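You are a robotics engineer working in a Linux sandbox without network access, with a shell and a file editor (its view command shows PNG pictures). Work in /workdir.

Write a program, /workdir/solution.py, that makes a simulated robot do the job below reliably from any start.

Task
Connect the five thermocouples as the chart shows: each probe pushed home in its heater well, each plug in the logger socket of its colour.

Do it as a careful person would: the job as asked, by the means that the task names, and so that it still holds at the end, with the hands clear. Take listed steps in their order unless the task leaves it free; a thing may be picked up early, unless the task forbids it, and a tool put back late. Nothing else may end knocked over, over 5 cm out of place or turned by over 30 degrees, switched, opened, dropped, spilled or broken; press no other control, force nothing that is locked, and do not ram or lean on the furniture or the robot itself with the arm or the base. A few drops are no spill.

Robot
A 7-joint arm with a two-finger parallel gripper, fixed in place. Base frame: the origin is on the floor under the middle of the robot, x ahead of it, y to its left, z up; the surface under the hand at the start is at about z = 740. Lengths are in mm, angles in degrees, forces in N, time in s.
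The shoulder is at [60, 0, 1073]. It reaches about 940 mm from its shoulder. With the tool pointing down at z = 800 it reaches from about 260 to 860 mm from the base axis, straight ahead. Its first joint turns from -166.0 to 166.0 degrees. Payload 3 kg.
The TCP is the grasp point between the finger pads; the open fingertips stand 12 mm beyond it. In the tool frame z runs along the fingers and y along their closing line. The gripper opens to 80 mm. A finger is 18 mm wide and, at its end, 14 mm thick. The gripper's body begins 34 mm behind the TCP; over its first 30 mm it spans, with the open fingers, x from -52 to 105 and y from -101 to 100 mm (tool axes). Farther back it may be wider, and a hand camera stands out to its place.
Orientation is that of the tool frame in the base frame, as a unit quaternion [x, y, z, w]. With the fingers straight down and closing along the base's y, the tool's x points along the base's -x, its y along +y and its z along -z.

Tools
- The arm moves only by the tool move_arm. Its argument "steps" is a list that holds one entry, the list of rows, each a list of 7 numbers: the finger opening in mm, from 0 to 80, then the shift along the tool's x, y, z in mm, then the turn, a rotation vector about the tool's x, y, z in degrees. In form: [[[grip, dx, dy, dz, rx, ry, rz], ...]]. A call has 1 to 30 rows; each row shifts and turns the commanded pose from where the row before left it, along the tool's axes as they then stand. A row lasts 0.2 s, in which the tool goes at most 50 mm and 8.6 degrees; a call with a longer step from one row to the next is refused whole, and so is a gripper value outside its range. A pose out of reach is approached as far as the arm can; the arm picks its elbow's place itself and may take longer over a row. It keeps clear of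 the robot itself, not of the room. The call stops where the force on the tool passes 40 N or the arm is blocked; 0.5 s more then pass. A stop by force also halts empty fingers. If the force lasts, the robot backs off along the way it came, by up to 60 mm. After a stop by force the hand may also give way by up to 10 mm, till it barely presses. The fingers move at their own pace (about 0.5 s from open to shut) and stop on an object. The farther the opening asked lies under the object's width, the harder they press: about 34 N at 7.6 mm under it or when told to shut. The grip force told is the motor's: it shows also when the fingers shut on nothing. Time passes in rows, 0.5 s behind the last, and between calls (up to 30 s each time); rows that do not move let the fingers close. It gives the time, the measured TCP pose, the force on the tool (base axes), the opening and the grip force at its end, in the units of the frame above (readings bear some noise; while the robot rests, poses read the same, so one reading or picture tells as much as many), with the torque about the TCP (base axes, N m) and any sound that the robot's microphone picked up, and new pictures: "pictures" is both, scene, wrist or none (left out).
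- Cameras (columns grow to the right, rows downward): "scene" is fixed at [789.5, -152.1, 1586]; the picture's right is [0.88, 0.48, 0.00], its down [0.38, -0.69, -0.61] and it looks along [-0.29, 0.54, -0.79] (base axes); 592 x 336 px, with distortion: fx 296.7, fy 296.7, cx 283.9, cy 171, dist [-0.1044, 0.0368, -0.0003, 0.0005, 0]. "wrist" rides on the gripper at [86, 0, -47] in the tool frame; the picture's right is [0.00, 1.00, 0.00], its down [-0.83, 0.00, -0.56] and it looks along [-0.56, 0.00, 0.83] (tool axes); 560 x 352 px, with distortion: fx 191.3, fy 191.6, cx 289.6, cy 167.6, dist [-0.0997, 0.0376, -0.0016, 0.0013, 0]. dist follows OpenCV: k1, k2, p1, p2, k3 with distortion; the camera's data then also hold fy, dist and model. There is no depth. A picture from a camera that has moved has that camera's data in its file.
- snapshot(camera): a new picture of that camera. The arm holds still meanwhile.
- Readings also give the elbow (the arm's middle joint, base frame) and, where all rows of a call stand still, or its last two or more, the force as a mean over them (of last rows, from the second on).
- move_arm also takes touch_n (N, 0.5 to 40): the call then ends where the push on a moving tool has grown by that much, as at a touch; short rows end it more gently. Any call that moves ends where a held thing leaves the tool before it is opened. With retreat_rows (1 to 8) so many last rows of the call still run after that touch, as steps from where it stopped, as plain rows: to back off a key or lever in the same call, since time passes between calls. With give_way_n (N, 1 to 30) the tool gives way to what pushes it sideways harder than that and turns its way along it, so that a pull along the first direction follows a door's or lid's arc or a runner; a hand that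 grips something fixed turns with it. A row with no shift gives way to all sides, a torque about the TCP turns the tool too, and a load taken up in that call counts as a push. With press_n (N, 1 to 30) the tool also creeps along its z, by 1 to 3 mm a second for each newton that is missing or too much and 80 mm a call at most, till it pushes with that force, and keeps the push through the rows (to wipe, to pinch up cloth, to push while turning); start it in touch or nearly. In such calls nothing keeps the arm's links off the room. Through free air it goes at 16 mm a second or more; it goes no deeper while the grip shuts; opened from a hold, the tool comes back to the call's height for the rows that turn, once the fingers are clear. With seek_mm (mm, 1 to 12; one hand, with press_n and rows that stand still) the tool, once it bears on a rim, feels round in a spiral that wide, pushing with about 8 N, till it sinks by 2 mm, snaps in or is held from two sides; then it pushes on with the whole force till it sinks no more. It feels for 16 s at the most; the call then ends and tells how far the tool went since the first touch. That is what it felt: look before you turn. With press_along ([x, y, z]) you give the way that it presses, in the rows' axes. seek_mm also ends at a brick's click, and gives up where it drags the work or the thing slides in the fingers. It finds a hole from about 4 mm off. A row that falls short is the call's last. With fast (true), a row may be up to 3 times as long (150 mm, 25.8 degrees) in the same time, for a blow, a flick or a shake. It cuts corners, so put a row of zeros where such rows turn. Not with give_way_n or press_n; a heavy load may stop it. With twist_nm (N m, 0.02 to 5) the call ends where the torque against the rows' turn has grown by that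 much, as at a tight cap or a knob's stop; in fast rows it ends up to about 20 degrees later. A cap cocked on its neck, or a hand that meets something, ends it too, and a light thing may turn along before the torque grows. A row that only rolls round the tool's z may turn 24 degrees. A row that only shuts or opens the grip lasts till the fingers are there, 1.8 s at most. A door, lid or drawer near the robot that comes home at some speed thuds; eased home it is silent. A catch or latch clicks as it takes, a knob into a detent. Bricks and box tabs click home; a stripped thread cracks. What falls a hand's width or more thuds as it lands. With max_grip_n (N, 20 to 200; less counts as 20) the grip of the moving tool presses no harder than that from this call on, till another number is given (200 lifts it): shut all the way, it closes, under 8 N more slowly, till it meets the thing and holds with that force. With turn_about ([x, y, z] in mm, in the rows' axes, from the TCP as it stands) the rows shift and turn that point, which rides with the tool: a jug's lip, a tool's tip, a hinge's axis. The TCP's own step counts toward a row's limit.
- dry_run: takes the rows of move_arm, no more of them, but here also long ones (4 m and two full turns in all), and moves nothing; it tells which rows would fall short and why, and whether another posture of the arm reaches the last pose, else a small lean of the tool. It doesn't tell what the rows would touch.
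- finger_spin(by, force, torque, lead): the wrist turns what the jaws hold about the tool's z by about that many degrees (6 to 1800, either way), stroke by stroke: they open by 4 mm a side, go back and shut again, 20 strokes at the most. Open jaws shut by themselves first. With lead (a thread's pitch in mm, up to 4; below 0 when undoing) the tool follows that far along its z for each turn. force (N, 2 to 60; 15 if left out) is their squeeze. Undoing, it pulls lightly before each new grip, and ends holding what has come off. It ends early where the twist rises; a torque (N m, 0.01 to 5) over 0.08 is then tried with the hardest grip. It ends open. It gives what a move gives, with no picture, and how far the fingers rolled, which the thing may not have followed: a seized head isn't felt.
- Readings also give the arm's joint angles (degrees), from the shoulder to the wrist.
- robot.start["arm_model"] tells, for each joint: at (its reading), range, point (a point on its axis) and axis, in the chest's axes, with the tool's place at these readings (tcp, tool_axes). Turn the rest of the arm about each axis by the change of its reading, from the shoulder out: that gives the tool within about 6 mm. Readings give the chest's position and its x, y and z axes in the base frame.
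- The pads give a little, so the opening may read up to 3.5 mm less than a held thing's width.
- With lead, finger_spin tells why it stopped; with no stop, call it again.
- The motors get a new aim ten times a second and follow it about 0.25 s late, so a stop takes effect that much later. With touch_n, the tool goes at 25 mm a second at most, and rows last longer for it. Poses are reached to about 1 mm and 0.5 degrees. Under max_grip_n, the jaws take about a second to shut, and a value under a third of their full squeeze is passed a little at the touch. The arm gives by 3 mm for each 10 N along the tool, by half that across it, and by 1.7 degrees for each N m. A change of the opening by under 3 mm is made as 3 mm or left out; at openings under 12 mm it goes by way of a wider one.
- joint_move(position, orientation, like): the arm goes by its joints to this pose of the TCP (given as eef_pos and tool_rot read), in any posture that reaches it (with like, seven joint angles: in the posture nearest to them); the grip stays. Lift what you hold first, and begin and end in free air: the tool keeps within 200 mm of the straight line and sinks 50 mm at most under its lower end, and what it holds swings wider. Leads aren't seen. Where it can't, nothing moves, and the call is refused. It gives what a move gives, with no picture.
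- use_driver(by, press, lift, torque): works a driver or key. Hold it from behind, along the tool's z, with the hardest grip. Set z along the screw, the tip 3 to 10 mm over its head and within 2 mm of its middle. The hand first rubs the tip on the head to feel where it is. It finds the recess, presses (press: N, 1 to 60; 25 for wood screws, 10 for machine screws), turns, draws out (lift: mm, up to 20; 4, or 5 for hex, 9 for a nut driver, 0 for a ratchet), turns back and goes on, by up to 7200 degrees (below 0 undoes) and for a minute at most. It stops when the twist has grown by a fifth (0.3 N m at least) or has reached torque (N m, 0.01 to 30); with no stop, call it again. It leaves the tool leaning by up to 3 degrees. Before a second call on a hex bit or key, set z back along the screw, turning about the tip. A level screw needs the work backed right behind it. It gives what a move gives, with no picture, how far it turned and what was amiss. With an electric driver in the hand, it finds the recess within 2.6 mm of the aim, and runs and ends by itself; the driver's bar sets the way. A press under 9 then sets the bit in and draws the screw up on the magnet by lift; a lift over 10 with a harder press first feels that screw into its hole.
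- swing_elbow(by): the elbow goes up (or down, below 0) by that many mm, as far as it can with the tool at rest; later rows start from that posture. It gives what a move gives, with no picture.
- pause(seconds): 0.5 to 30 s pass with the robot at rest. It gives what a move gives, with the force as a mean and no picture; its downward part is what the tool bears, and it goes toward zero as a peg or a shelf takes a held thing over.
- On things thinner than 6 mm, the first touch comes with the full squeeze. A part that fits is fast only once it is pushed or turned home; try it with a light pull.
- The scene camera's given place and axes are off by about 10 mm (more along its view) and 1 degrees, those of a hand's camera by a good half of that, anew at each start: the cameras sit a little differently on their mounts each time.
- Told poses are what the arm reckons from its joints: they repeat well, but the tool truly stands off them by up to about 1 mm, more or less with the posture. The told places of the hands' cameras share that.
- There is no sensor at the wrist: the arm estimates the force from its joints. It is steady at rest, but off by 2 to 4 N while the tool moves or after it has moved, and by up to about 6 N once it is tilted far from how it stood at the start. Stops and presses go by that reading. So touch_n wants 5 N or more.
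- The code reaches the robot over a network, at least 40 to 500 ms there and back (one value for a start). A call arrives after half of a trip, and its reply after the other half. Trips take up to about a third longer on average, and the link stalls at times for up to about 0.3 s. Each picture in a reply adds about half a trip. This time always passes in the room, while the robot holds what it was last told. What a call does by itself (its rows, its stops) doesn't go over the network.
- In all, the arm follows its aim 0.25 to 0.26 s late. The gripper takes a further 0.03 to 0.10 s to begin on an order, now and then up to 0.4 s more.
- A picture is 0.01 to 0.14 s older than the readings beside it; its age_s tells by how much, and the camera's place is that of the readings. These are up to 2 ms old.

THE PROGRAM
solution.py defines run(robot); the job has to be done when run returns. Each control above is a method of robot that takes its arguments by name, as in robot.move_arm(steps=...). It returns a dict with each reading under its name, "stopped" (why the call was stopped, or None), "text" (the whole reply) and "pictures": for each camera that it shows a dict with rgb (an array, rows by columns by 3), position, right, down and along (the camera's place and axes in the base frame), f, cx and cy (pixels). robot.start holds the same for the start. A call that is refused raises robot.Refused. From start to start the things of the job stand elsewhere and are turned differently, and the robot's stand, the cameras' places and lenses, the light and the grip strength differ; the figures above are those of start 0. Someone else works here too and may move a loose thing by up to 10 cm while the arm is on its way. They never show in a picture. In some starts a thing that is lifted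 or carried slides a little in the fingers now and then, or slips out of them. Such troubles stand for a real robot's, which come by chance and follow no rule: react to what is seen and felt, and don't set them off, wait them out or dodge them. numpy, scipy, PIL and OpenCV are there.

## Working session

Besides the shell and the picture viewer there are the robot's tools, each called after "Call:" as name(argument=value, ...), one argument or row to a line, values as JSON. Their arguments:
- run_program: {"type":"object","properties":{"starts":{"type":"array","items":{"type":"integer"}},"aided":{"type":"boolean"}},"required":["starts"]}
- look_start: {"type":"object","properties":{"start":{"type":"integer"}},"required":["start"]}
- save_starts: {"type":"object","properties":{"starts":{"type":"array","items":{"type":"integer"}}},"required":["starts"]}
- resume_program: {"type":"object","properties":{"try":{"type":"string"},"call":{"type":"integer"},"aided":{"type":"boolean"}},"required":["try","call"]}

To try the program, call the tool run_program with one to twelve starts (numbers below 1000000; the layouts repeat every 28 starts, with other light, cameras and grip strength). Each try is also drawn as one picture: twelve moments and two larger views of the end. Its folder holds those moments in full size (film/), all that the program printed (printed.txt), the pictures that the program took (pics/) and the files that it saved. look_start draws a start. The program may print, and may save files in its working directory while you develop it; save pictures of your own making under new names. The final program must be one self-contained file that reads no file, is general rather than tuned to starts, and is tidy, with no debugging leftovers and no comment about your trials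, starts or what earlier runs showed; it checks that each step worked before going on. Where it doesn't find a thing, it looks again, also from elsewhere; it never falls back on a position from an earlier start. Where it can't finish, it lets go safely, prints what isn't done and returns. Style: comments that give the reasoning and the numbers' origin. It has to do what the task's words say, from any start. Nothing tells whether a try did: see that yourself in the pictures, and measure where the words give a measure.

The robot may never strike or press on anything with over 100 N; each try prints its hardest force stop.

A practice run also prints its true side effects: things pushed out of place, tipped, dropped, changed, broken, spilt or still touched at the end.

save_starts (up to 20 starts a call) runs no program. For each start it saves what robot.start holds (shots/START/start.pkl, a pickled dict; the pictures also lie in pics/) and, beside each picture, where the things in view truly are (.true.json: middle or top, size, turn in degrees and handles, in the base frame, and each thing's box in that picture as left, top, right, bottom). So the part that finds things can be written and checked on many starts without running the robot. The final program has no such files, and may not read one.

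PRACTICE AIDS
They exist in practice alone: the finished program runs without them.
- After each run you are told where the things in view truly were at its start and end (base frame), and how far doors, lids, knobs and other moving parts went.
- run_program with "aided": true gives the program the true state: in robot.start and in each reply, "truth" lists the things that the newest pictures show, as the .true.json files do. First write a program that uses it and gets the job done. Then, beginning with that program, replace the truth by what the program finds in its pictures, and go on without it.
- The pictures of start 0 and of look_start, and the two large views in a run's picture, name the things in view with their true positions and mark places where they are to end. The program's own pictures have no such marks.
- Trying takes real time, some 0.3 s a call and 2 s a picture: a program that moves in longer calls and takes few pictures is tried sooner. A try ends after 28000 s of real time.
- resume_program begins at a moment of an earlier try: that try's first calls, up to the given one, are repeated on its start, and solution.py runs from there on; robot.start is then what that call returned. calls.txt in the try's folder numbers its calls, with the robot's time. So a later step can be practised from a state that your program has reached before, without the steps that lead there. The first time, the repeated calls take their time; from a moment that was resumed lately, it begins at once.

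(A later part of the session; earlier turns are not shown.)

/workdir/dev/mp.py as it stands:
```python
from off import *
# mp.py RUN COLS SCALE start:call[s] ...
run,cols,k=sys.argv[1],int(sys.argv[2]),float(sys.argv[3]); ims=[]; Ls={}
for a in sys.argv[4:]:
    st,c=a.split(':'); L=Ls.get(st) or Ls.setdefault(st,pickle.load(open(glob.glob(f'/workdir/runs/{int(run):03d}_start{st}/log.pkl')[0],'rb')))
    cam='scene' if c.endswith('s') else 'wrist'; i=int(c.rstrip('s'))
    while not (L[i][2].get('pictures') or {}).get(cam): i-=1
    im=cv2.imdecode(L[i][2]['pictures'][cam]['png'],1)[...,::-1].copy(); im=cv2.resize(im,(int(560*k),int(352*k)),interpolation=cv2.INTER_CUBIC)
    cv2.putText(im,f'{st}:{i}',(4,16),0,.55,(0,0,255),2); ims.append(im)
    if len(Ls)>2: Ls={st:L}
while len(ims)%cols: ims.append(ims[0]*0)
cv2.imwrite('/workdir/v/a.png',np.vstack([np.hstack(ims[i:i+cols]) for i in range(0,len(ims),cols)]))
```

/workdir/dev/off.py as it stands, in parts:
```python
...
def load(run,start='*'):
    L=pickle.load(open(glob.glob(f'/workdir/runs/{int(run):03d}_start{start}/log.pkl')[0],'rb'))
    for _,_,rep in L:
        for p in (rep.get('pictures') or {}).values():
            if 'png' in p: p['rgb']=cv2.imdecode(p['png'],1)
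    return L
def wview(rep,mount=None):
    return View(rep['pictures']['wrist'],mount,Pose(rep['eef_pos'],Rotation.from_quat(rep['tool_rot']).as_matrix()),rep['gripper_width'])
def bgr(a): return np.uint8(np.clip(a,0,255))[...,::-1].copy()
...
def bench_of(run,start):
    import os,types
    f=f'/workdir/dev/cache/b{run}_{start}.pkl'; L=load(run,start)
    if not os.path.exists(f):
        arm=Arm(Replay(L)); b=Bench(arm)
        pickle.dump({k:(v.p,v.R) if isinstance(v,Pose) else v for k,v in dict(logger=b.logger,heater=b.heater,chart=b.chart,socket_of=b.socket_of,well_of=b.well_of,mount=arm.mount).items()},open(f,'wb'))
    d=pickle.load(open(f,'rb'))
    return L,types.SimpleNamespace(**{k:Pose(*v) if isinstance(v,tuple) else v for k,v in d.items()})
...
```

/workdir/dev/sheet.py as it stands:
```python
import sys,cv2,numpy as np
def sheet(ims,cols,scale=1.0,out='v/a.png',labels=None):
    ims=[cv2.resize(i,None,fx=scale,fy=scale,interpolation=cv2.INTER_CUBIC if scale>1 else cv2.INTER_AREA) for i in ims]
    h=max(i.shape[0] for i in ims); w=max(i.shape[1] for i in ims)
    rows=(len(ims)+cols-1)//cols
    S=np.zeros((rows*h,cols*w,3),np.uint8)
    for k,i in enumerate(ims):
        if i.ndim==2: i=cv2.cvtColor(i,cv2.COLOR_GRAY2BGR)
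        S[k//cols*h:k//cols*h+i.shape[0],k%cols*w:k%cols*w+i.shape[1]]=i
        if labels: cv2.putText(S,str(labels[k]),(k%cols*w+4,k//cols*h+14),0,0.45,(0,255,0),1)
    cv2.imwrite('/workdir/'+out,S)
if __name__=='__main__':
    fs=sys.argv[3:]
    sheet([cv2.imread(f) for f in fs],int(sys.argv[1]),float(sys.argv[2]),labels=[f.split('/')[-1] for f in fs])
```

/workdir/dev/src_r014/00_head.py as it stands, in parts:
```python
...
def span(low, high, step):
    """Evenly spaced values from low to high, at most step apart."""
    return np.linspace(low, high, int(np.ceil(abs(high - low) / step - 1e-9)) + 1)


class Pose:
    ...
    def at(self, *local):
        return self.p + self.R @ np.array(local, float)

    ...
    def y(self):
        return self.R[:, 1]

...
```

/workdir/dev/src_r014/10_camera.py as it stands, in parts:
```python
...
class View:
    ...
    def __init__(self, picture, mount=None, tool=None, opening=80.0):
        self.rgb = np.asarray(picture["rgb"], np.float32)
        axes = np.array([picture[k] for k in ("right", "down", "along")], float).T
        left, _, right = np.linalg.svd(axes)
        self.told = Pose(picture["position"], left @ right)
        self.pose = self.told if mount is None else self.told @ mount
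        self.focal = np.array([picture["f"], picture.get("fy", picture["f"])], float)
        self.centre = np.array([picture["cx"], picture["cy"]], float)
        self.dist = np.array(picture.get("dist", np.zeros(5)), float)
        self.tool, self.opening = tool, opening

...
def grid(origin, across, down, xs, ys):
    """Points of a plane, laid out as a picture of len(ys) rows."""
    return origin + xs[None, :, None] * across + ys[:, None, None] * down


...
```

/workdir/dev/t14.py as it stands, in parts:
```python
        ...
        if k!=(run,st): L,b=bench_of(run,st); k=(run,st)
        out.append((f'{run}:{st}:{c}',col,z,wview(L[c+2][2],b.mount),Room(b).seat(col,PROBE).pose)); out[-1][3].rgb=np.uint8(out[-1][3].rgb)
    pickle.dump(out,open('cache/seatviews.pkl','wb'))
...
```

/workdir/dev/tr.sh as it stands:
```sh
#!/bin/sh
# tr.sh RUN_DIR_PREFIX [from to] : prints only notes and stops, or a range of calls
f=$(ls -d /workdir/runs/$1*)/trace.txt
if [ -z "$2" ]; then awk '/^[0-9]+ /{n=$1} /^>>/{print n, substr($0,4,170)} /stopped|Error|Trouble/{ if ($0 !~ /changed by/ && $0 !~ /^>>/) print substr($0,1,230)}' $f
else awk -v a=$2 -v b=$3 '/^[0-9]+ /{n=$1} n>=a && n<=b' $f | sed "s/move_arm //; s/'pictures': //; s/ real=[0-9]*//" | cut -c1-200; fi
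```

```bash
cd /workdir/dev; cat > sm.sh <<'E'
#!/bin/sh
# short summary of a run: only steps and troubles
for d in /workdir/runs/$1*; do [ -n "$2" ] && [ "${d##*_start}" != "$2" ] && continue; printf "\n--- ${d##*/}"; awk '/^[0-9]+ /{n=$1} /^>>/{ if ($2=="entered") e++; else if ($2=="==") {sub(/ y[-0-9.]* t90/,""); sub(/ free 200.0/,""); printf "\n%d %s", n, substr($0,7,100)} else if ($2=="pushed") {printf " | e%d %s", e, ($NF=="snap")?"snap":"NOSNAP"; e=0} else if ($2=="out") printf " out %s",$3; else if ($2!="held" && $2!="hover" && $2!="outward") printf " | %d %s", n, substr($0,4,90)}' $d/trace.txt | sed 's/  */ /g; s/\. / /g; s/\.\]/]/g; s/\[ /[/g; s/ T\[-*[012] -*[012] -*[012]\]//; s/\.0 / /g'; done; echo
E
./sm.sh 018
```

```text
--- 018_start0
21 black plug [18 193 7] 24 0.86 | 25 shift [-80 100 6] -15 w 34.0
38 black plug [-79 99 7] 7 0.85 | e1 snap
54 purple plug [136 -191 7] -38 0.89 | 57 shift [-0 -240 6] -15 w 34.0
70 purple plug [16 -245 7] -97 0.89 y-142 t89 | e1 snap
88 orange plug [-14 296 7] 7 0.91 | e1 NOSNAP | e0 snap
107 blue plug [54 396 7] -1 0.89 | e1 snap
123 yellow plug [50 -315 7] 25 0.9 | e1 snap
139 yellow probe [13 -260 7] -61 0.92 | e1 snap out 0.25
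159 blue probe [17 383 7] 56 0.92 | e1 snap out 0.25
177 orange probe [-37 277 7] 68 0.93 | e1 snap out -0.25
195 purple probe [99 -213 7] -52 0.93 | 199 shift [100 -280 7] 0 w 14.0
212 purple probe [96 -269 7] -72 0.93 | e1 snap out -0.25
232 black probe [-5 231 7] 23 0.89 | 236 shift [-40 260 7] 0 w 14.0
249 black probe [-39 261 7] 24 0.88 | e1 snap out 0.25 | 271 seated 10 {}
--- 018_start1
21 black plug [-23 166 7] -7 0.81 | e1 snap
37 purple plug [107 -205 7] -5 0.85 | 41 shift [100 -300 7] 0 w 34.0
54 purple plug [100 -300 7] -8 0.85 | e1 NOSNAP | e0 snap
71 orange plug [184 273 7] 16 0.88 | e1 snap
90 blue plug [84 370 7] 6 0.84 | e1 snap
106 yellow plug [-18 -312 7] 18 0.89 | e1 snap
124 yellow probe [-37 -276 7] -69 0.9 | e1 snap out 0.0
144 blue probe [36 349 7] 58 0.88 | e1 snap out 0.25
164 orange probe [76 234 7] 55 0.91 | 168 shift [-80 260 7] 15 w 14.0
181 orange probe [-81 259 7] 71 0.91 | e1 snap out 3.75 | e0 snap out 0.25
211 purple probe [96 -248 7] -3 0.9 | e1 snap out -0.25
232 black probe [-17 150 7] 26 0.86 | 236 shift [-80 140 7] -15 w 45.0
249 black probe [-81 141 7] 11 0.9 | e3 NOSNAP | e0 snap out 0.25 | 278 seated 10 {}
--- 018_start2
21 black plug [64 181 6] -1 0.79 | 25 shift [-80 140 6] 0 w 34.0
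40 black plug [-78 137 6] -12 0.84 | e1 snap
56 purple plug [147 -189 6] -12 0.89 | 57 tow [-38 -148 12] [-59 13 0]
70 purple plug [88 -175 6] -12 0.89 | 74 shift [0 -260 6] 0 w 34.0
87 purple plug [13 -269 6] -48 0.88 | e1 snap
103 orange plug [107 283 6] -30 0.91 | e1 snap
121 blue plug [20 406 6] -21 0.89 | e1 snap
137 yellow plug [107 -286 6] 17 0.9 | e1 snap
154 yellow probe [48 -254 7] -44 0.92 | 158 shift [-100 -240 7] -15 w 14.0
173 yellow probe [-99 -238 7] -63 0.92 | e1 snap out 0.0
191 blue probe [-5 359 7] 66 0.92 | e1 snap out 2.5 | e0 snap out 0.25
219 orange probe [67 263 7] 49 0.92 y4 t89 | 223 shift [-80 260 7] 30 w 14.0
236 orange probe [-80 259 7] 79 0.93 | e1 snap out 0.25
255 purple probe [-14 -172 7] -25 0.93 | 259 shift [-60 -240 7] 0 w 45.0
272 purple probe [-61 -241 7] -26 0.93 | e1 snap out 0.25
290 black probe [55 218 7] 14 0.87 | 294 shift [60 260 7] -15 w 14.0
307 black probe [60 258 7] 7 0.87 | e1 snap out -0.25 | 329 seated 10 {}
--- 018_start3
21 black plug [-12 166 6] 6 0.8 | 25 shift [-80 100 6] 0 w 25.0
40 black plug [-79 99 6] 4 0.8 | e1 snap
56 purple plug [42 -188 6] -18 0.87 | 60 shift [-40 -260 6] 0 w 34.0
73 purple plug [-28 -269 6] -51 0.85 | e1 snap
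89 orange plug [-47 299 6] -20 0.9 | e8 snap
126 blue plug [184 254 6] -27 0.84 | 127 tow [96 300 12] [-53 28 0]
138 blue plug [133 283 6] -21 0.85 | e1 snap
154 yellow plug [92 -317 6] 16 0.87 | 155 tow [6 -340 12] [-58 -16 0]
166 yellow plug [36 -332 6] 11 0.88 | e1 snap
182 yellow probe [31 -276 7] -53 0.9 | 186 shift [-80 -260 7] -15 w 14.0
199 yellow probe [-79 -259 7] -68 0.91 | e1 snap out -0.25
222 blue probe [47 327 7] 20 0.9 | e1 snap out -0.5
244 orange probe [-41 115 27] 1 0.76 T[-2 1 11] y-39 t128 | 246 shift [-100 140 7] 0 w 14 | 247 orange probe: it is no longer where it was seen
252 orange probe [-41 115 26] 4 0.75 T[-2 0 11] y-39 t128 | 253 tow [-82 114 18] [-60 -2 0]
263 orange probe [-93 117 7] 15 0.91 | e3 NOSNAP | e0 NOSNAP | 285 orange probe: it did not snap home | 290 while laying it back: the fingers did not get all the way down
298 orange probe [-132 126 7] 14 0.91 | e1 snap out -0.5
318 purple probe [22 -227 7] -20 0.91 | 322 shift [20 -280 7] 0 w 14.0
335 purple probe [19 -281 7] -24 0.91 | e1 NOSNAP | e0 NOSNAP | 350 purple probe: it did not snap home
362 purple probe [21 -265 7] -70 0.9 | e1 snap out -0.5
382 black probe [-22 208 7] 10 0.88 T[3 0 0] | 386 shift [-40 240 7] 0 w 14.0
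399 black probe [-38 240 7] 14 0.85 T[3 0 0] | e1 snap out -0.5 | 421 seated 10 {}
--- 018_start4
21 black plug [155 192 7] -7 0.74 | 23 shift [-80 140 6] 15 w 34.0
36 black plug [-79 132 7] -15 0.8 | e1 snap
52 purple plug [-33 -195 7] -13 0.86 | e1 snap
68 orange plug [43 288 7] -13 0.9 | e1 snap
84 blue plug [55 371 7] 55 0.88 free 147 | 88 shift [100 320 6] 0 w 34.0
103 blue plug [100 321 7] 49 0.87 free 145 | e1 snap
119 yellow plug [127 -327 7] 39 0.89 | 123 shift [80 -300 6] 0 w 25.0
136 yellow plug [80 -298 7] 42 0.89 | e3 snap
161 yellow probe [37 -258 7] -44 0.9 | 165 shift [-100 -240 7] -15 w 14.0
178 yellow probe [-99 -237 7] -63 0.9 | e1 snap out -0.25
196 blue probe [-12 295 7] 66 0.89 | e1 snap out -0.5
214 orange probe [-27 160 18] 80 0.9 T[-1 -3 -4] y-153 t78 | 218 shift [-120 260 7] 0 w 14 | 219 orange probe: it is no longer where it was seen
224 orange probe [-26 160 16] 80 0.89 y-153 t78 | 228 shift [-120 260 7] 0 w 14 | 229 orange probe: it is no longer where it was seen
234 orange probe [-26 160 16] 80 0.88 y-153 t78 | 238 shift [-120 260 7] 0 w 14 | 239 orange probe: it is no longer where it was seen
244 orange probe [-26 159 16] 80 0.89 y-153 t78 | 248 shift [-120 260 7] 0 w 14 | 249 orange probe: it is no longer where it was seen
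254 orange probe [-26 159 16] 80 0.88 y-153 t78 | 258 shift [-120 260 7] 0 w 14 | 259 orange probe: it is no longer where it was seen
264 orange probe [-26 160 16] 80 0.89 y-153 t78 | 268 shift [-120 260 7] 0 w 14 | 269 orange probe: it is no longer where it was seen
274 orange probe [-26 159 16] 80 0.88 y-153 t78 | 278 shift [-120 260 7] 0 w 14 | 279 orange probe: it is no longer where it was seen
284 purple probe [-35 -171 7] -36 0.91 | 288 shift [-100 -180 7] 15 w 14.0
301 purple probe [-98 -179 7] -21 0.91 | e1 snap out -0.5
319 black probe [145 229 7] 14 0.87 | 323 shift [140 280 7] 0 w 14.0
336 black probe [138 279 7] 15 0.87 | e1 snap out 0 | 358 seated 9 {}
--- 018_start6
21 black plug [-0 189 6] 17 0.84 | 25 shift [-100 100 6] 0 w 34.0
38 black plug [-99 99 6] 14 0.82 | e1 snap
54 purple plug [54 -179 6] 12 0.87 | 58 shift [-80 -140 6] 0 w 34.0
71 purple plug [-79 -139 6] 21 0.89 | e1 snap
87 orange plug [159 214 6] -17 0.9 | 88 shift [140 320 6] 0 w 34.0
101 orange plug [154 321 6] 12 0.89 | e1 NOSNAP | e0 snap
119 blue plug [178 375 6] -8 0.86 | e1 snap
137 yellow plug [204 -265 6] -13 0.89 | e1 snap
154 yellow probe [85 -254 7] -37 0.91 | 158 shift [-100 -220 7] 0 w 14.0
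173 yellow probe [-99 -219 7] -45 0.91 | e1 snap out -0.25
191 blue probe [87 328 7] 52 0.91 | e1 snap out 0.0
209 orange probe [103 211 7] 41 0.91 | 213 shift [-60 200 7] -45 w 14.0
228 orange probe [-58 200 7] 33 0.91 | 232 shift [-100 220 7] 0 w 14.0
245 orange probe [-99 218 7] 50 0.91 | e1 snap out -0.25
263 purple probe [55 -212 7] -18 0.92 | 267 shift [60 -280 7] 0 w 14.0
281 purple probe [58 -279 7] -20 0.91 | e1 snap out 0.0
319 black probe [217 -118 7] 111 0.52 T[47 64 90] y139 t0 | 319 black probe: there is no way to take it
324 black probe [217 -117 7] 111 0.52 T[46 63 90] y139 t0 | 324 black probe: there is no way to take it
329 black probe [217 -119 7] 110 0.51 free 4 T[47 64 90] y139 t0 | 329 black probe: there is no way to take it
334 black probe [218 -121 7] 109 0.51 free 5 T[49 66 90] y139 t0 | 334 black probe: there is no way to take it
339 black probe [217 -117 7] 113 0.53 T[49 61 90] y139 t0 | 339 black probe: there is no way to take it
344 black probe [218 -120 7] 110 0.52 T[48 65 90] y139 t0 | 344 black probe: there is no way to take it
349 black probe [215 -121 12] 112 0.54 T[58 59 78] y139 t0 | 349 black probe: there is no way to take it | 357 seated 9 {}
--- 018_start7
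21 black plug [78 184 7] -8 0.76 | 25 shift [-80 140 6] 0 w 34.0
38 black plug [-80 138 7] -17 0.81 | e1 snap
54 purple plug [-9 -195 7] 28 0.85 free 170 | e1 snap
70 orange plug [68 285 7] 12 0.88 | e1 snap
86 blue plug [229 293 7] 2 0.84 | e1 snap
103 yellow plug [41 -302 7] -39 0.86 | e1 snap
119 yellow probe [-25 -290 7] -64 0.89 free 172 | e1 snap out -0.75
137 blue probe [103 332 7] 49 0.89 | e1 snap out -0.25
155 orange probe [40 240 7] 44 0.89 free 146 | 159 shift [-100 260 7] 30 w 45.0
172 orange probe [-102 260 7] 76 0.89 | e1 snap out -0.75
192 purple probe [18 -195 7] -24 0.89 | 196 shift [-20 -260 7] 0 w 45.0
209 purple probe [-21 -259 7] -25 0.89 | e1 snap out -0.25
229 black probe [22 163 7] 34 0.68 | 233 shift [-40 260 7] 0 w 45.0
246 black probe [-30 250 7] 67 0.89 | 250 shift [-60 280 7] 0 w 14.0
263 black probe [-59 275 7] 88 0.9 | e1 snap out -0.5 | 283 seated 10 {}
--- 018_start8
21 black plug [-9 190 6] -11 0.82 | e1 NOSNAP | e0 snap
38 blue plug [235 247 6] 35 0.87 | 39 tow [146 243 12] [-60 -2 0]
50 blue plug [176 248 6] 37 0.81 | 51 tow [80 247 12] [-86 -51 0]
62 blue plug [88 187 6] 34 0.66 | 62 blue plug: there is no way to take it
67 blue plug [88 188 6] 34 0.67 | 68 tow [4 192 12] [-99 -12 0]
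79 blue plug [-16 146 6] 14 0.64 | 81 shift [-120 100 6] 0 w 34.0
94 blue plug [-117 97 6] -7 0.86 | e1 NOSNAP | e0 snap
111 purple plug [153 -213 6] 6 0.87 | 115 shift [140 -320 6] 0 w 34.0
128 purple plug [143 -318 6] -8 0.85 | e1 snap
144 yellow plug [-6 -285 6] 27 0.89 | e1 NOSNAP | e0 snap
161 yellow probe [-12 -269 7] -64 0.9 | e1 snap out 0.0
181 purple probe [149 -254 7] -10 0.91 | e8 snap out 0.75
225 orange plug [-83 228 6] -34 0.75 | 229 shift [0 240 6] 0 w 34.0
242 orange plug [-2 238 6] -31 0.87 y-75 t84 | e3 NOSNAP | e0 NOSNAP | 261 orange plug: it did not snap home | 264 while laying it back: the fingers did not get all the way down
269 orange plug [0 246 12] -21 0.84 free 112 y-64 t81 | 323 orange plug: its hole was not found | 323 while laying it back: there is no free way for the hand
331 orange plug [-47 -90 6] -48 0.87 | 334 shift [-120 -80 6] 30 w 34.0
349 orange plug [-119 -81 6] -27 0.89 | e16 NOSNAP | e0 snap
366 orange probe [-48 247 7] 44 0.9 | 370 shift [-120 100 7] -45 w 14.0
383 orange probe [-120 104 10] 6 0.91 y-41 t95 | e1 NOSNAP | e0 NOSNAP | 399 orange probe: it did not snap home
411 orange probe [-127 109 13] 22 0.71 free 0 y-23 t91 | 415 shift [-120 0 7] 0 w 14.0
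428 orange probe [-126 -4 11] 12 0.75 y150 t96 | 436 shift [-120 -40 7] 0 w 14.0
459 orange probe [-103 219 7] -168 0.89 | e1 snap out 0.0
475 blue probe [-1 140 7] 64 0.87 | 476 tow [-59 143 12] [-120 6 0] | 510 blue probe: it is nowhere to be seen | 530 blue probe: it is nowhere to be seen | 555 blue probe: it is nowhere to be seen | 578 blue probe: it is nowhere to be seen | 601 blue probe: it is nowhere to be seen | 624 blue probe: it is nowhere to be seen
629 black probe [216 -117 7] 112 0.51 T[84 48 90] y135 t0 | 629 black probe: there is no way to take it
634 black probe [217 -116 4] 113 0.5 T[84 47 93] y135 t0 | 634 black probe: there is no way to take it
639 black probe [263 -211 4] -62 0.68 T[-222 -35 92] y135 t0 | 639 black probe: there is no way to take it
644 black probe [217 -116 7] 127 0.52 T[93 22 90] y135 t0 | 644 black probe: there is no way to take it
649 black probe [213 -122 14] 113 0.52 T[97 42 70] y135 t0 | 649 black probe: there is no way to take it
654 black probe [216 -118 7] 111 0.53 T[84 48 90] y135 t0 | 654 black probe: there is no way to take it
659 black probe [213 -121 15] 113 0.54 T[96 42 71] y135 t0 | 659 black probe: there is no way to take it | 667 seated 8 {}
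```

```bash
cd /workdir/dev; cat > t11.py <<'E'
from off import *
# rectified top views (logger frame) from the last high wrist picture: t11.py RUN V0 V1 COLS start:call ...
ims=[];lab=[];k=None; v0,v1,cols=map(int,sys.argv[2:5])
for a in sys.argv[5:]:
    st,c=map(int,a.split(':'))
    if k!=st: L,b=bench_of(int(sys.argv[1]),st); k=st
    while not ((L[c][2].get('pictures') or {}).get('wrist') and L[c][2]['pictures']['wrist']['position'][2]>1030): c-=1
    v=wview(L[c][2],b.mount); fr=b.logger; s=(v1-v0)*cols/1600
    ims.append(bgr(v.at(grid(fr.at(0,0,6),-fr.y,-fr.x,span(-v1,-v0,s),span(-240,230,s))))); lab.append(f'{st}:{c}')
sheet(ims,cols,1,labels=lab)
E
rm -f ../v/a.png; python3 t11.py 18 -130 450 4 3:126 3:138 3:222 3:244 4:68 4:84 4:103 4:196 4:214 8:38 8:50 8:62 8:79 8:94 8:225 8:475; ./tr.sh 018_start3 275 291; ./tr.sh 018_start3 344 351; ./tr.sh 018_start4 219 219;  ./tr.sh 018_start3 247 247
```

```text
275 n=2 {'touch_n': 9} t=824.6 p=[667.0, 496.0, 896.9] F=[-3.3, -0.5, 4.2] w=12.7 q=[29, 45, 9, 98, -11, -8, 0]  
276 n=19 {'touch_n': 8} t=827.3 p=[666.5, 496.5, 891.8] F=[-3.5, -1.8, 4.3] w=12.7 q=[29, 46, 9, 98, -11, -8, 0]  stopped in row 9: the force on the tool changed by as much as was aske
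>> entered 0 0 -0.6 [-4.3  1.2 -3.7]
277 n=1 {} t=828.4 p=[666.5, 496.6, 895.5] F=[-3.6, -2.1, 0.9] w=12.7 q=[29, 45, 9, 98, -11, -8, 0]  
278 n=1 {'touch_n': 9} t=829.5 p=[665.4, 495.0, 896.4] F=[-3.0, -0.8, 0.5] w=12.7 q=[29, 45, 9, 99, -11, -8, 0]  
279 n=19 {'touch_n': 8} t=831.9 p=[664.9, 495.4, 891.8] F=[-3.8, -0.8, 4.2] w=12.7 q=[28, 45, 10, 98, -12, -8, 0]  stopped in row 8: the force on the tool changed by as much as was aske
>> entered 2 0 -0.6 [-4.2  2.1 -3.2]
280 n=1 {} t=833.0 p=[665.0, 495.4, 895.4] F=[-3.6, -0.3, 1.8] w=12.7 q=[28, 45, 10, 99, -12, -8, 0]  
281 n=1 {'touch_n': 9} t=834.1 p=[668.4, 498.0, 896.1] F=[-4.0, -0.5, 2.1] w=12.7 q=[29, 45, 9, 98, -11, -8, 0]  
282 n=19 {'touch_n': 8} t=838.9 p=[667.8, 497.9, 872.3] F=[-3.7, -1.6, 7.5] w=12.4 q=[29, 48, 8, 96, -11, -10, 0]  
>> entered -2 0 18.9 [-7.5  1.5 -3.7]
283 n=23 {'both', 'touch_n': 22} t=844.4 p=[667.1, 497.6, 858.0] F=[-5.5, -0.8, 6.1] w=12.7 q=[30, 50, 8, 96, -11, -11, 0]  stopped in row 23: the force on the tool changed by as much as was ask
>> pushed 2.9 [-6.1  3.3 -4.4] 
284 n=13 {'both', 'touch_n': 35} t=848.3 p=[667.5, 497.6, 857.5] F=[-9.6, -4.8, 28.1] w=12.7 q=[30, 50, 8, 96, -11, -12, 0]  
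>> pushed 2.4 [-28.1   3.5 -10.2] 
285 n=12 {} t=852.0 p=[667.9, 497.8, 888.4] F=[-3.5, 0.7, 0.6] w=12.7 q=[28, 46, 10, 97, -11, -6, 0]  
>> orange probe: it did not snap home
286 n=20 {} t=856.9 p=[541.4, 456.3, 918.8] F=[-0.9, 2.4, 0.2] w=12.7 q=[17, 33, 29, 99, -19, 52, -83]  
287 n=20 {} t=862.7 p=[425.6, 419.6, 806.9] F=[-2.9, -0.2, 2.4] w=12.7 q=[45, 34, -4, 139, -24, -32, -171]  
288 n=1 {} t=863.9 p=[426.4, 419.2, 805.4] F=[-3.1, 1.1, 1.6] w=12.7 q=[34, 34, 8, 140, -13, -32, -185]  
289 n=3 {} t=865.0 p=[426.3, 418.6, 803.9] F=[-3.8, 0.4, 2.9] w=12.7 q=[29, 35, 14, 140, -8, -32, -192]  
290 n=19 {'touch_n': 9} t=866.5 p=[427.3, 419.7, 799.6] F=[-2.5, 0.2, 3.1] w=12.7 q=[18, 39, 28, 140, 3, -32, -208]  
>> while laying it back: the fingers did not get all the way down
291 n=1 {} t=867.9 p=[427.2, 419.8, 799.7] F=[-2.6, 0.4, 3.2] w=24.5 q=[18, 39, 28, 140, 3, -32, -208]  
344 n=18 {'both', 'touch_n': 14.0} t=1025.5 p=[602.5, 492.0, 910.7] F=[-3.5, -1.0, 2.6] w=12.7 q=[2, 46, 39, 99, -101, 10, 72]  
>> held T[ 1 -1  1] y135.0 t1
345 n=5 {'both', 'touch_n': 14.0} t=1028.7 p=[636.6, 525.2, 904.5] F=[-4.4, -1.0, 2.2] w=12.7 q=[5, 53, 39, 89, -92, 12, 61]  
346 n=2 {'touch_n': 9} t=1030.4 p=[637.6, 526.6, 896.5] F=[-4.1, -2.1, 3.4] w=12.7 q=[6, 54, 39, 88, -92, 12, 60]  
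347 n=19 {'touch_n': 8} t=1035.1 p=[637.1, 527.3, 870.9] F=[-2.2, -0.5, 8.1] w=12.7 q=[7, 57, 36, 86, -97, 10, 65]  
>> entered 0 0 19.9 [-8.1  1.2 -1.9]
348 n=22 {'both', 'touch_n': 22} t=1040.3 p=[637.3, 527.2, 858.1] F=[-4.1, -0.6, 6.5] w=12.7 q=[8, 58, 35, 84, -100, 10, 68]  stopped in row 21: the force on the tool changed by as much as was ask
>> pushed 3.3 [-6.5  2.5 -3.3] 
349 n=13 {'both', 'touch_n': 35} t=1044.2 p=[637.1, 527.1, 856.9] F=[-4.6, -2.9, 32.1] w=12.7 q=[9, 58, 35, 84, -99, 10, 68]  
>> pushed 2.1 [-32.1   1.2  -5.3] 
350 n=12 {} t=1047.9 p=[637.6, 525.4, 887.3] F=[-4.9, -1.4, 1.1] w=12.7 q=[6, 55, 37, 88, -90, 12, 59]  
>> purple probe: it did not snap home
351 n=20 {} t=1052.9 p=[737.5, 323.1, 931.7] F=[-2.1, 0.7, -0.5] w=12.7 q=[-10, 64, 62, 68, -54, 77, -96]  
219 n=20 {'both'} t=618.8 p=[374.1, 503.1, 818.8] F=[0.7, -1.1, 0.4] w=30.7 q=[66, 30, -8, 117, 8, 32, -87]  
>> hover 0.7 [ 2.3 -2.6  0. ] -9.3
>> orange probe: it is no longer where it was seen
247 n=11 {'both'} t=747.6 p=[464.4, 459.0, 829.0] F=[-2.5, -0.9, 0.3] w=37.5 q=[52, 29, -6, 122, -53, 11, 81]  
>> hover 0.64 [-0.8 -1.  -0. ] -13.0
>> orange probe: it is no longer where it was seen
```

View /workdir/v/a.png

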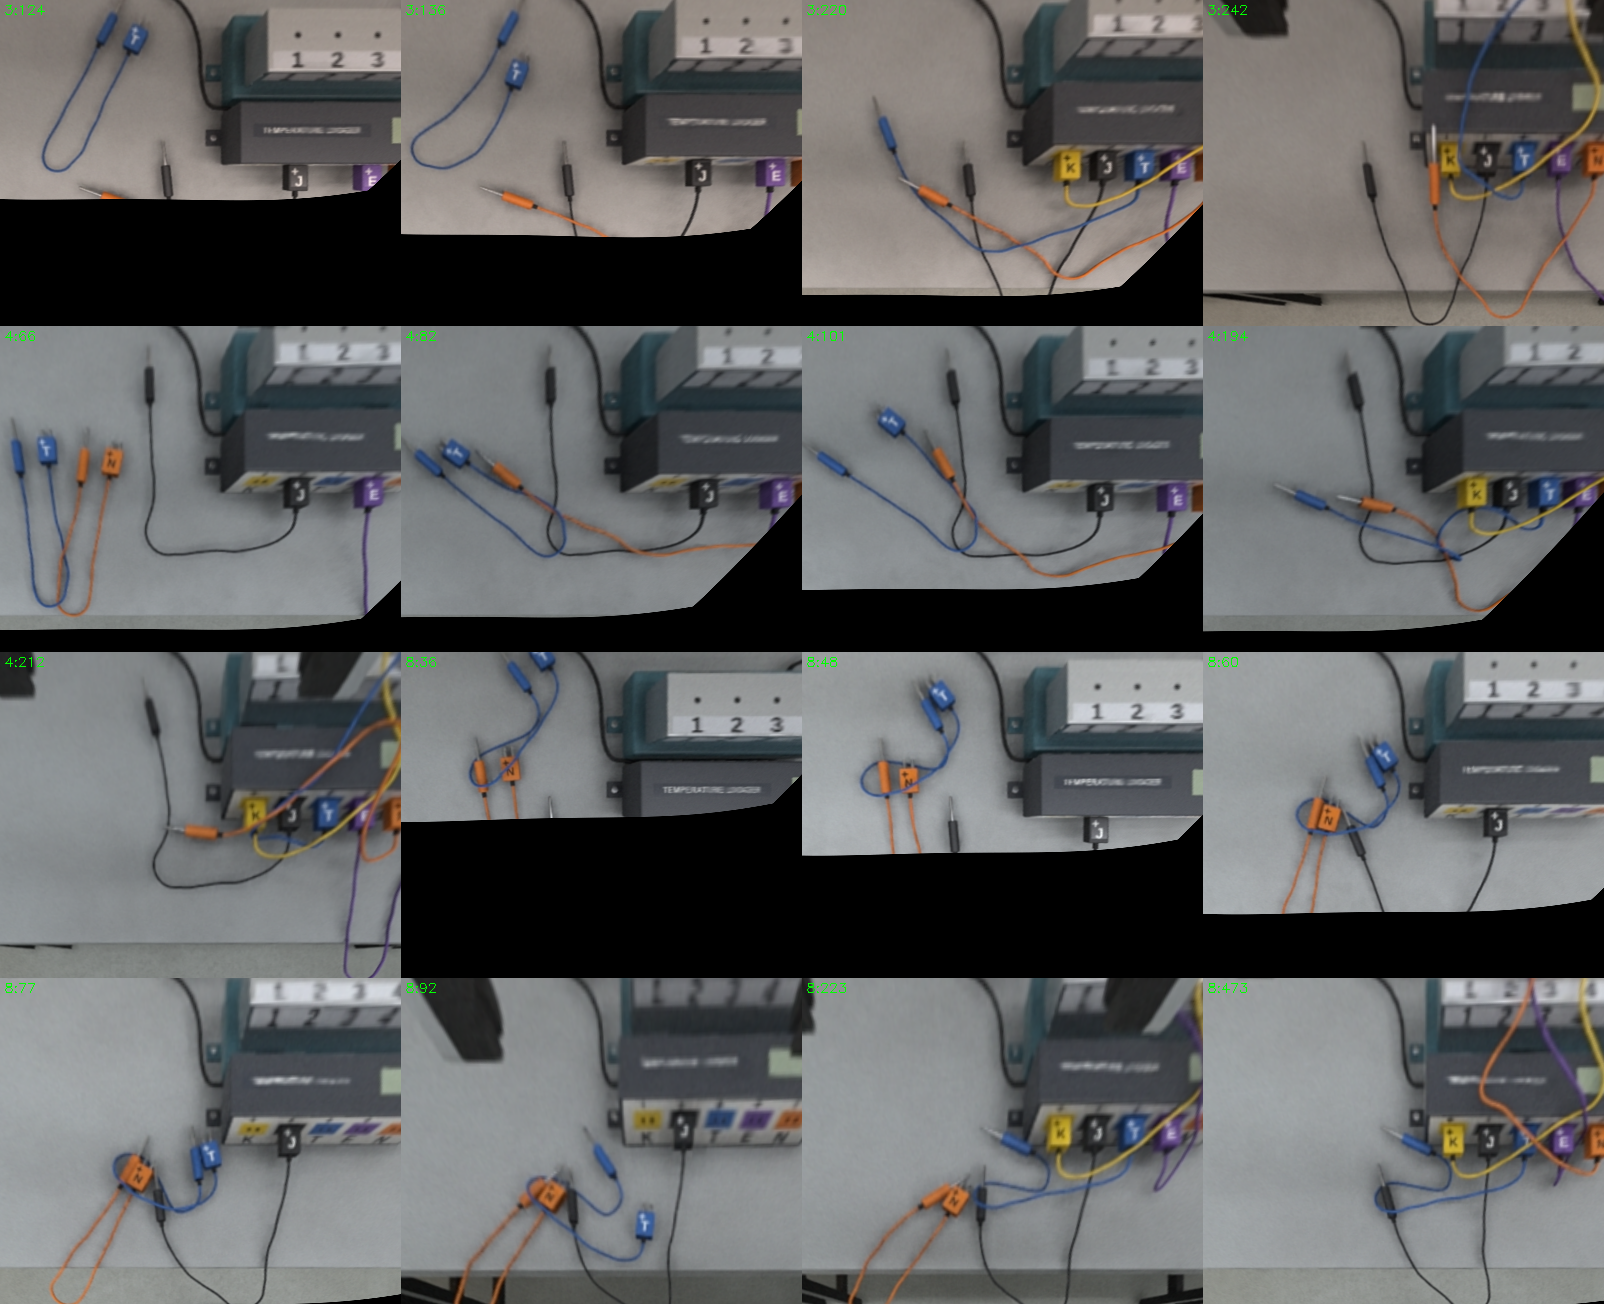

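```bash
cd /workdir/dev; ./tr.sh 018_start8 476 484 | cut -c1-130; ./tr.sh 018_start8 250 261 | cut -c1-130 | grep -v "^25[1-7]"; grep -n "40 N\|passed" ../runs/018_start8/trace.txt | cut -c1-200; rm -f ../v/a.png; python3 mp.py 18 4 0.75 8:480s 8:481s 8:483s 8:484s 8:250 8:259 8:278 8:322 6:300 6:301 6:302 6:303
```

```text
476 dry every row is in reach
>> tow [-59. 143.  12.] [-120.    6.    0.]
477 n=18 {'both'} t=1197.9 p=[257.6, 503.7, 806.3] F=[0.6, 1.0, 0.4] w=22.9 q=[73, 25, -4, 128, 4, 26, 97]  
478 n=3 {} t=1199.4 p=[258.1, 503.7, 768.4] F=[-0.2, -0.3, 0.3] w=22.9 q=[73, 31, -3, 127, 5, 22, 96]  
479 n=9 {'touch_n': 9} t=1202.1 p=[258.1, 504.2, 752.1] F=[-0.2, 1.5, 3.3] w=23.0 q=[72, 33, -3, 126, 5, 20, 95]  stopped in row 9
480 n=1 {} t=1203.1 p=[258.0, 504.1, 752.1] F=[0.0, 2.0, 1.4] w=22.9 q=[72, 33, -3, 126, 5, 19, 95]  
481 n=1 {} t=1204.6 p=[258.4, 503.4, 752.2] F=[-0.1, 1.3, 1.8] w=2.2 q=[72, 33, -3, 126, 5, 19, 95]  
482 n=26 {'touch_n': 12} t=1210.4 p=[170.1, 422.2, 760.7] F=[0.7, 1.5, 0.0] w=2.2 q=[79, 23, -2, 146, 6, 9, 101] thud 
483 n=1 {} t=1211.5 p=[170.2, 422.3, 760.6] F=[0.8, 1.3, 0.0] w=23.0 q=[79, 23, -2, 146, 6, 9, 101]  
484 n=7 {'both'} t=1213.8 p=[170.4, 422.0, 815.2] F=[0.7, 0.2, -1.6] w=23.0 q=[81, 13, -5, 149, 3, 17, 103]  
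250 n=1 {'both', 'touch_n': 14.0} t=700.6 p=[433.9, 345.0, 782.9] F=[-1.0, -0.3, 1.4] w=24.1 q=[41, 25, 0, 134, -1, 20, -1]  
>> entered 0 0 2.5 [0.4 0.4 0.7]
>> entered 2 0 1.4 [0.1 0.8 0.5]
258 n=10 {'touch_n': 8} t=712.9 p=[448.5, 358.5, 784.3] F=[-1.4, 0.4, -0.3] w=24.1 q=[41, 27, 1, 130, -1, 22, -1]  stopped in row 
>> entered -2 0 5.2 [-0.7  1.3 -0.3]
259 n=17 {'both', 'touch_n': 22} t=715.6 p=[451.0, 361.1, 783.5] F=[0.0, -0.2, -1.9] w=24.1 q=[41, 28, 1, 129, -1, 22, -1]  stoppe
>> pushed 6.2 [-0.1 -0.1 -1.9] 
260 n=15 {'both', 'touch_n': 35} t=718.8 p=[454.0, 364.0, 782.9] F=[7.7, 7.8, -6.4] w=24.1 q=[41, 28, 1, 128, -1, 22, -1]  stopped
>> pushed 1.9 [11.   0.  -6.4] 
261 n=7 {} t=721.1 p=[432.3, 343.4, 785.2] F=[1.0, 2.1, -0.4] w=24.1 q=[40, 25, 1, 135, -1, 19, -1]  
>> orange plug: it did not snap home
132:106 move_arm n=14 {'pictures': 'both', 'touch_n': 35} t=304.5 real=485 p=[389.3, 432.5, 783.4] F=[-3.6, -1.7, 4.0] w=24.1 q=[36, 30, 14, 125, -16, 26, 18] snap stopped in row 14: the force on the 
```

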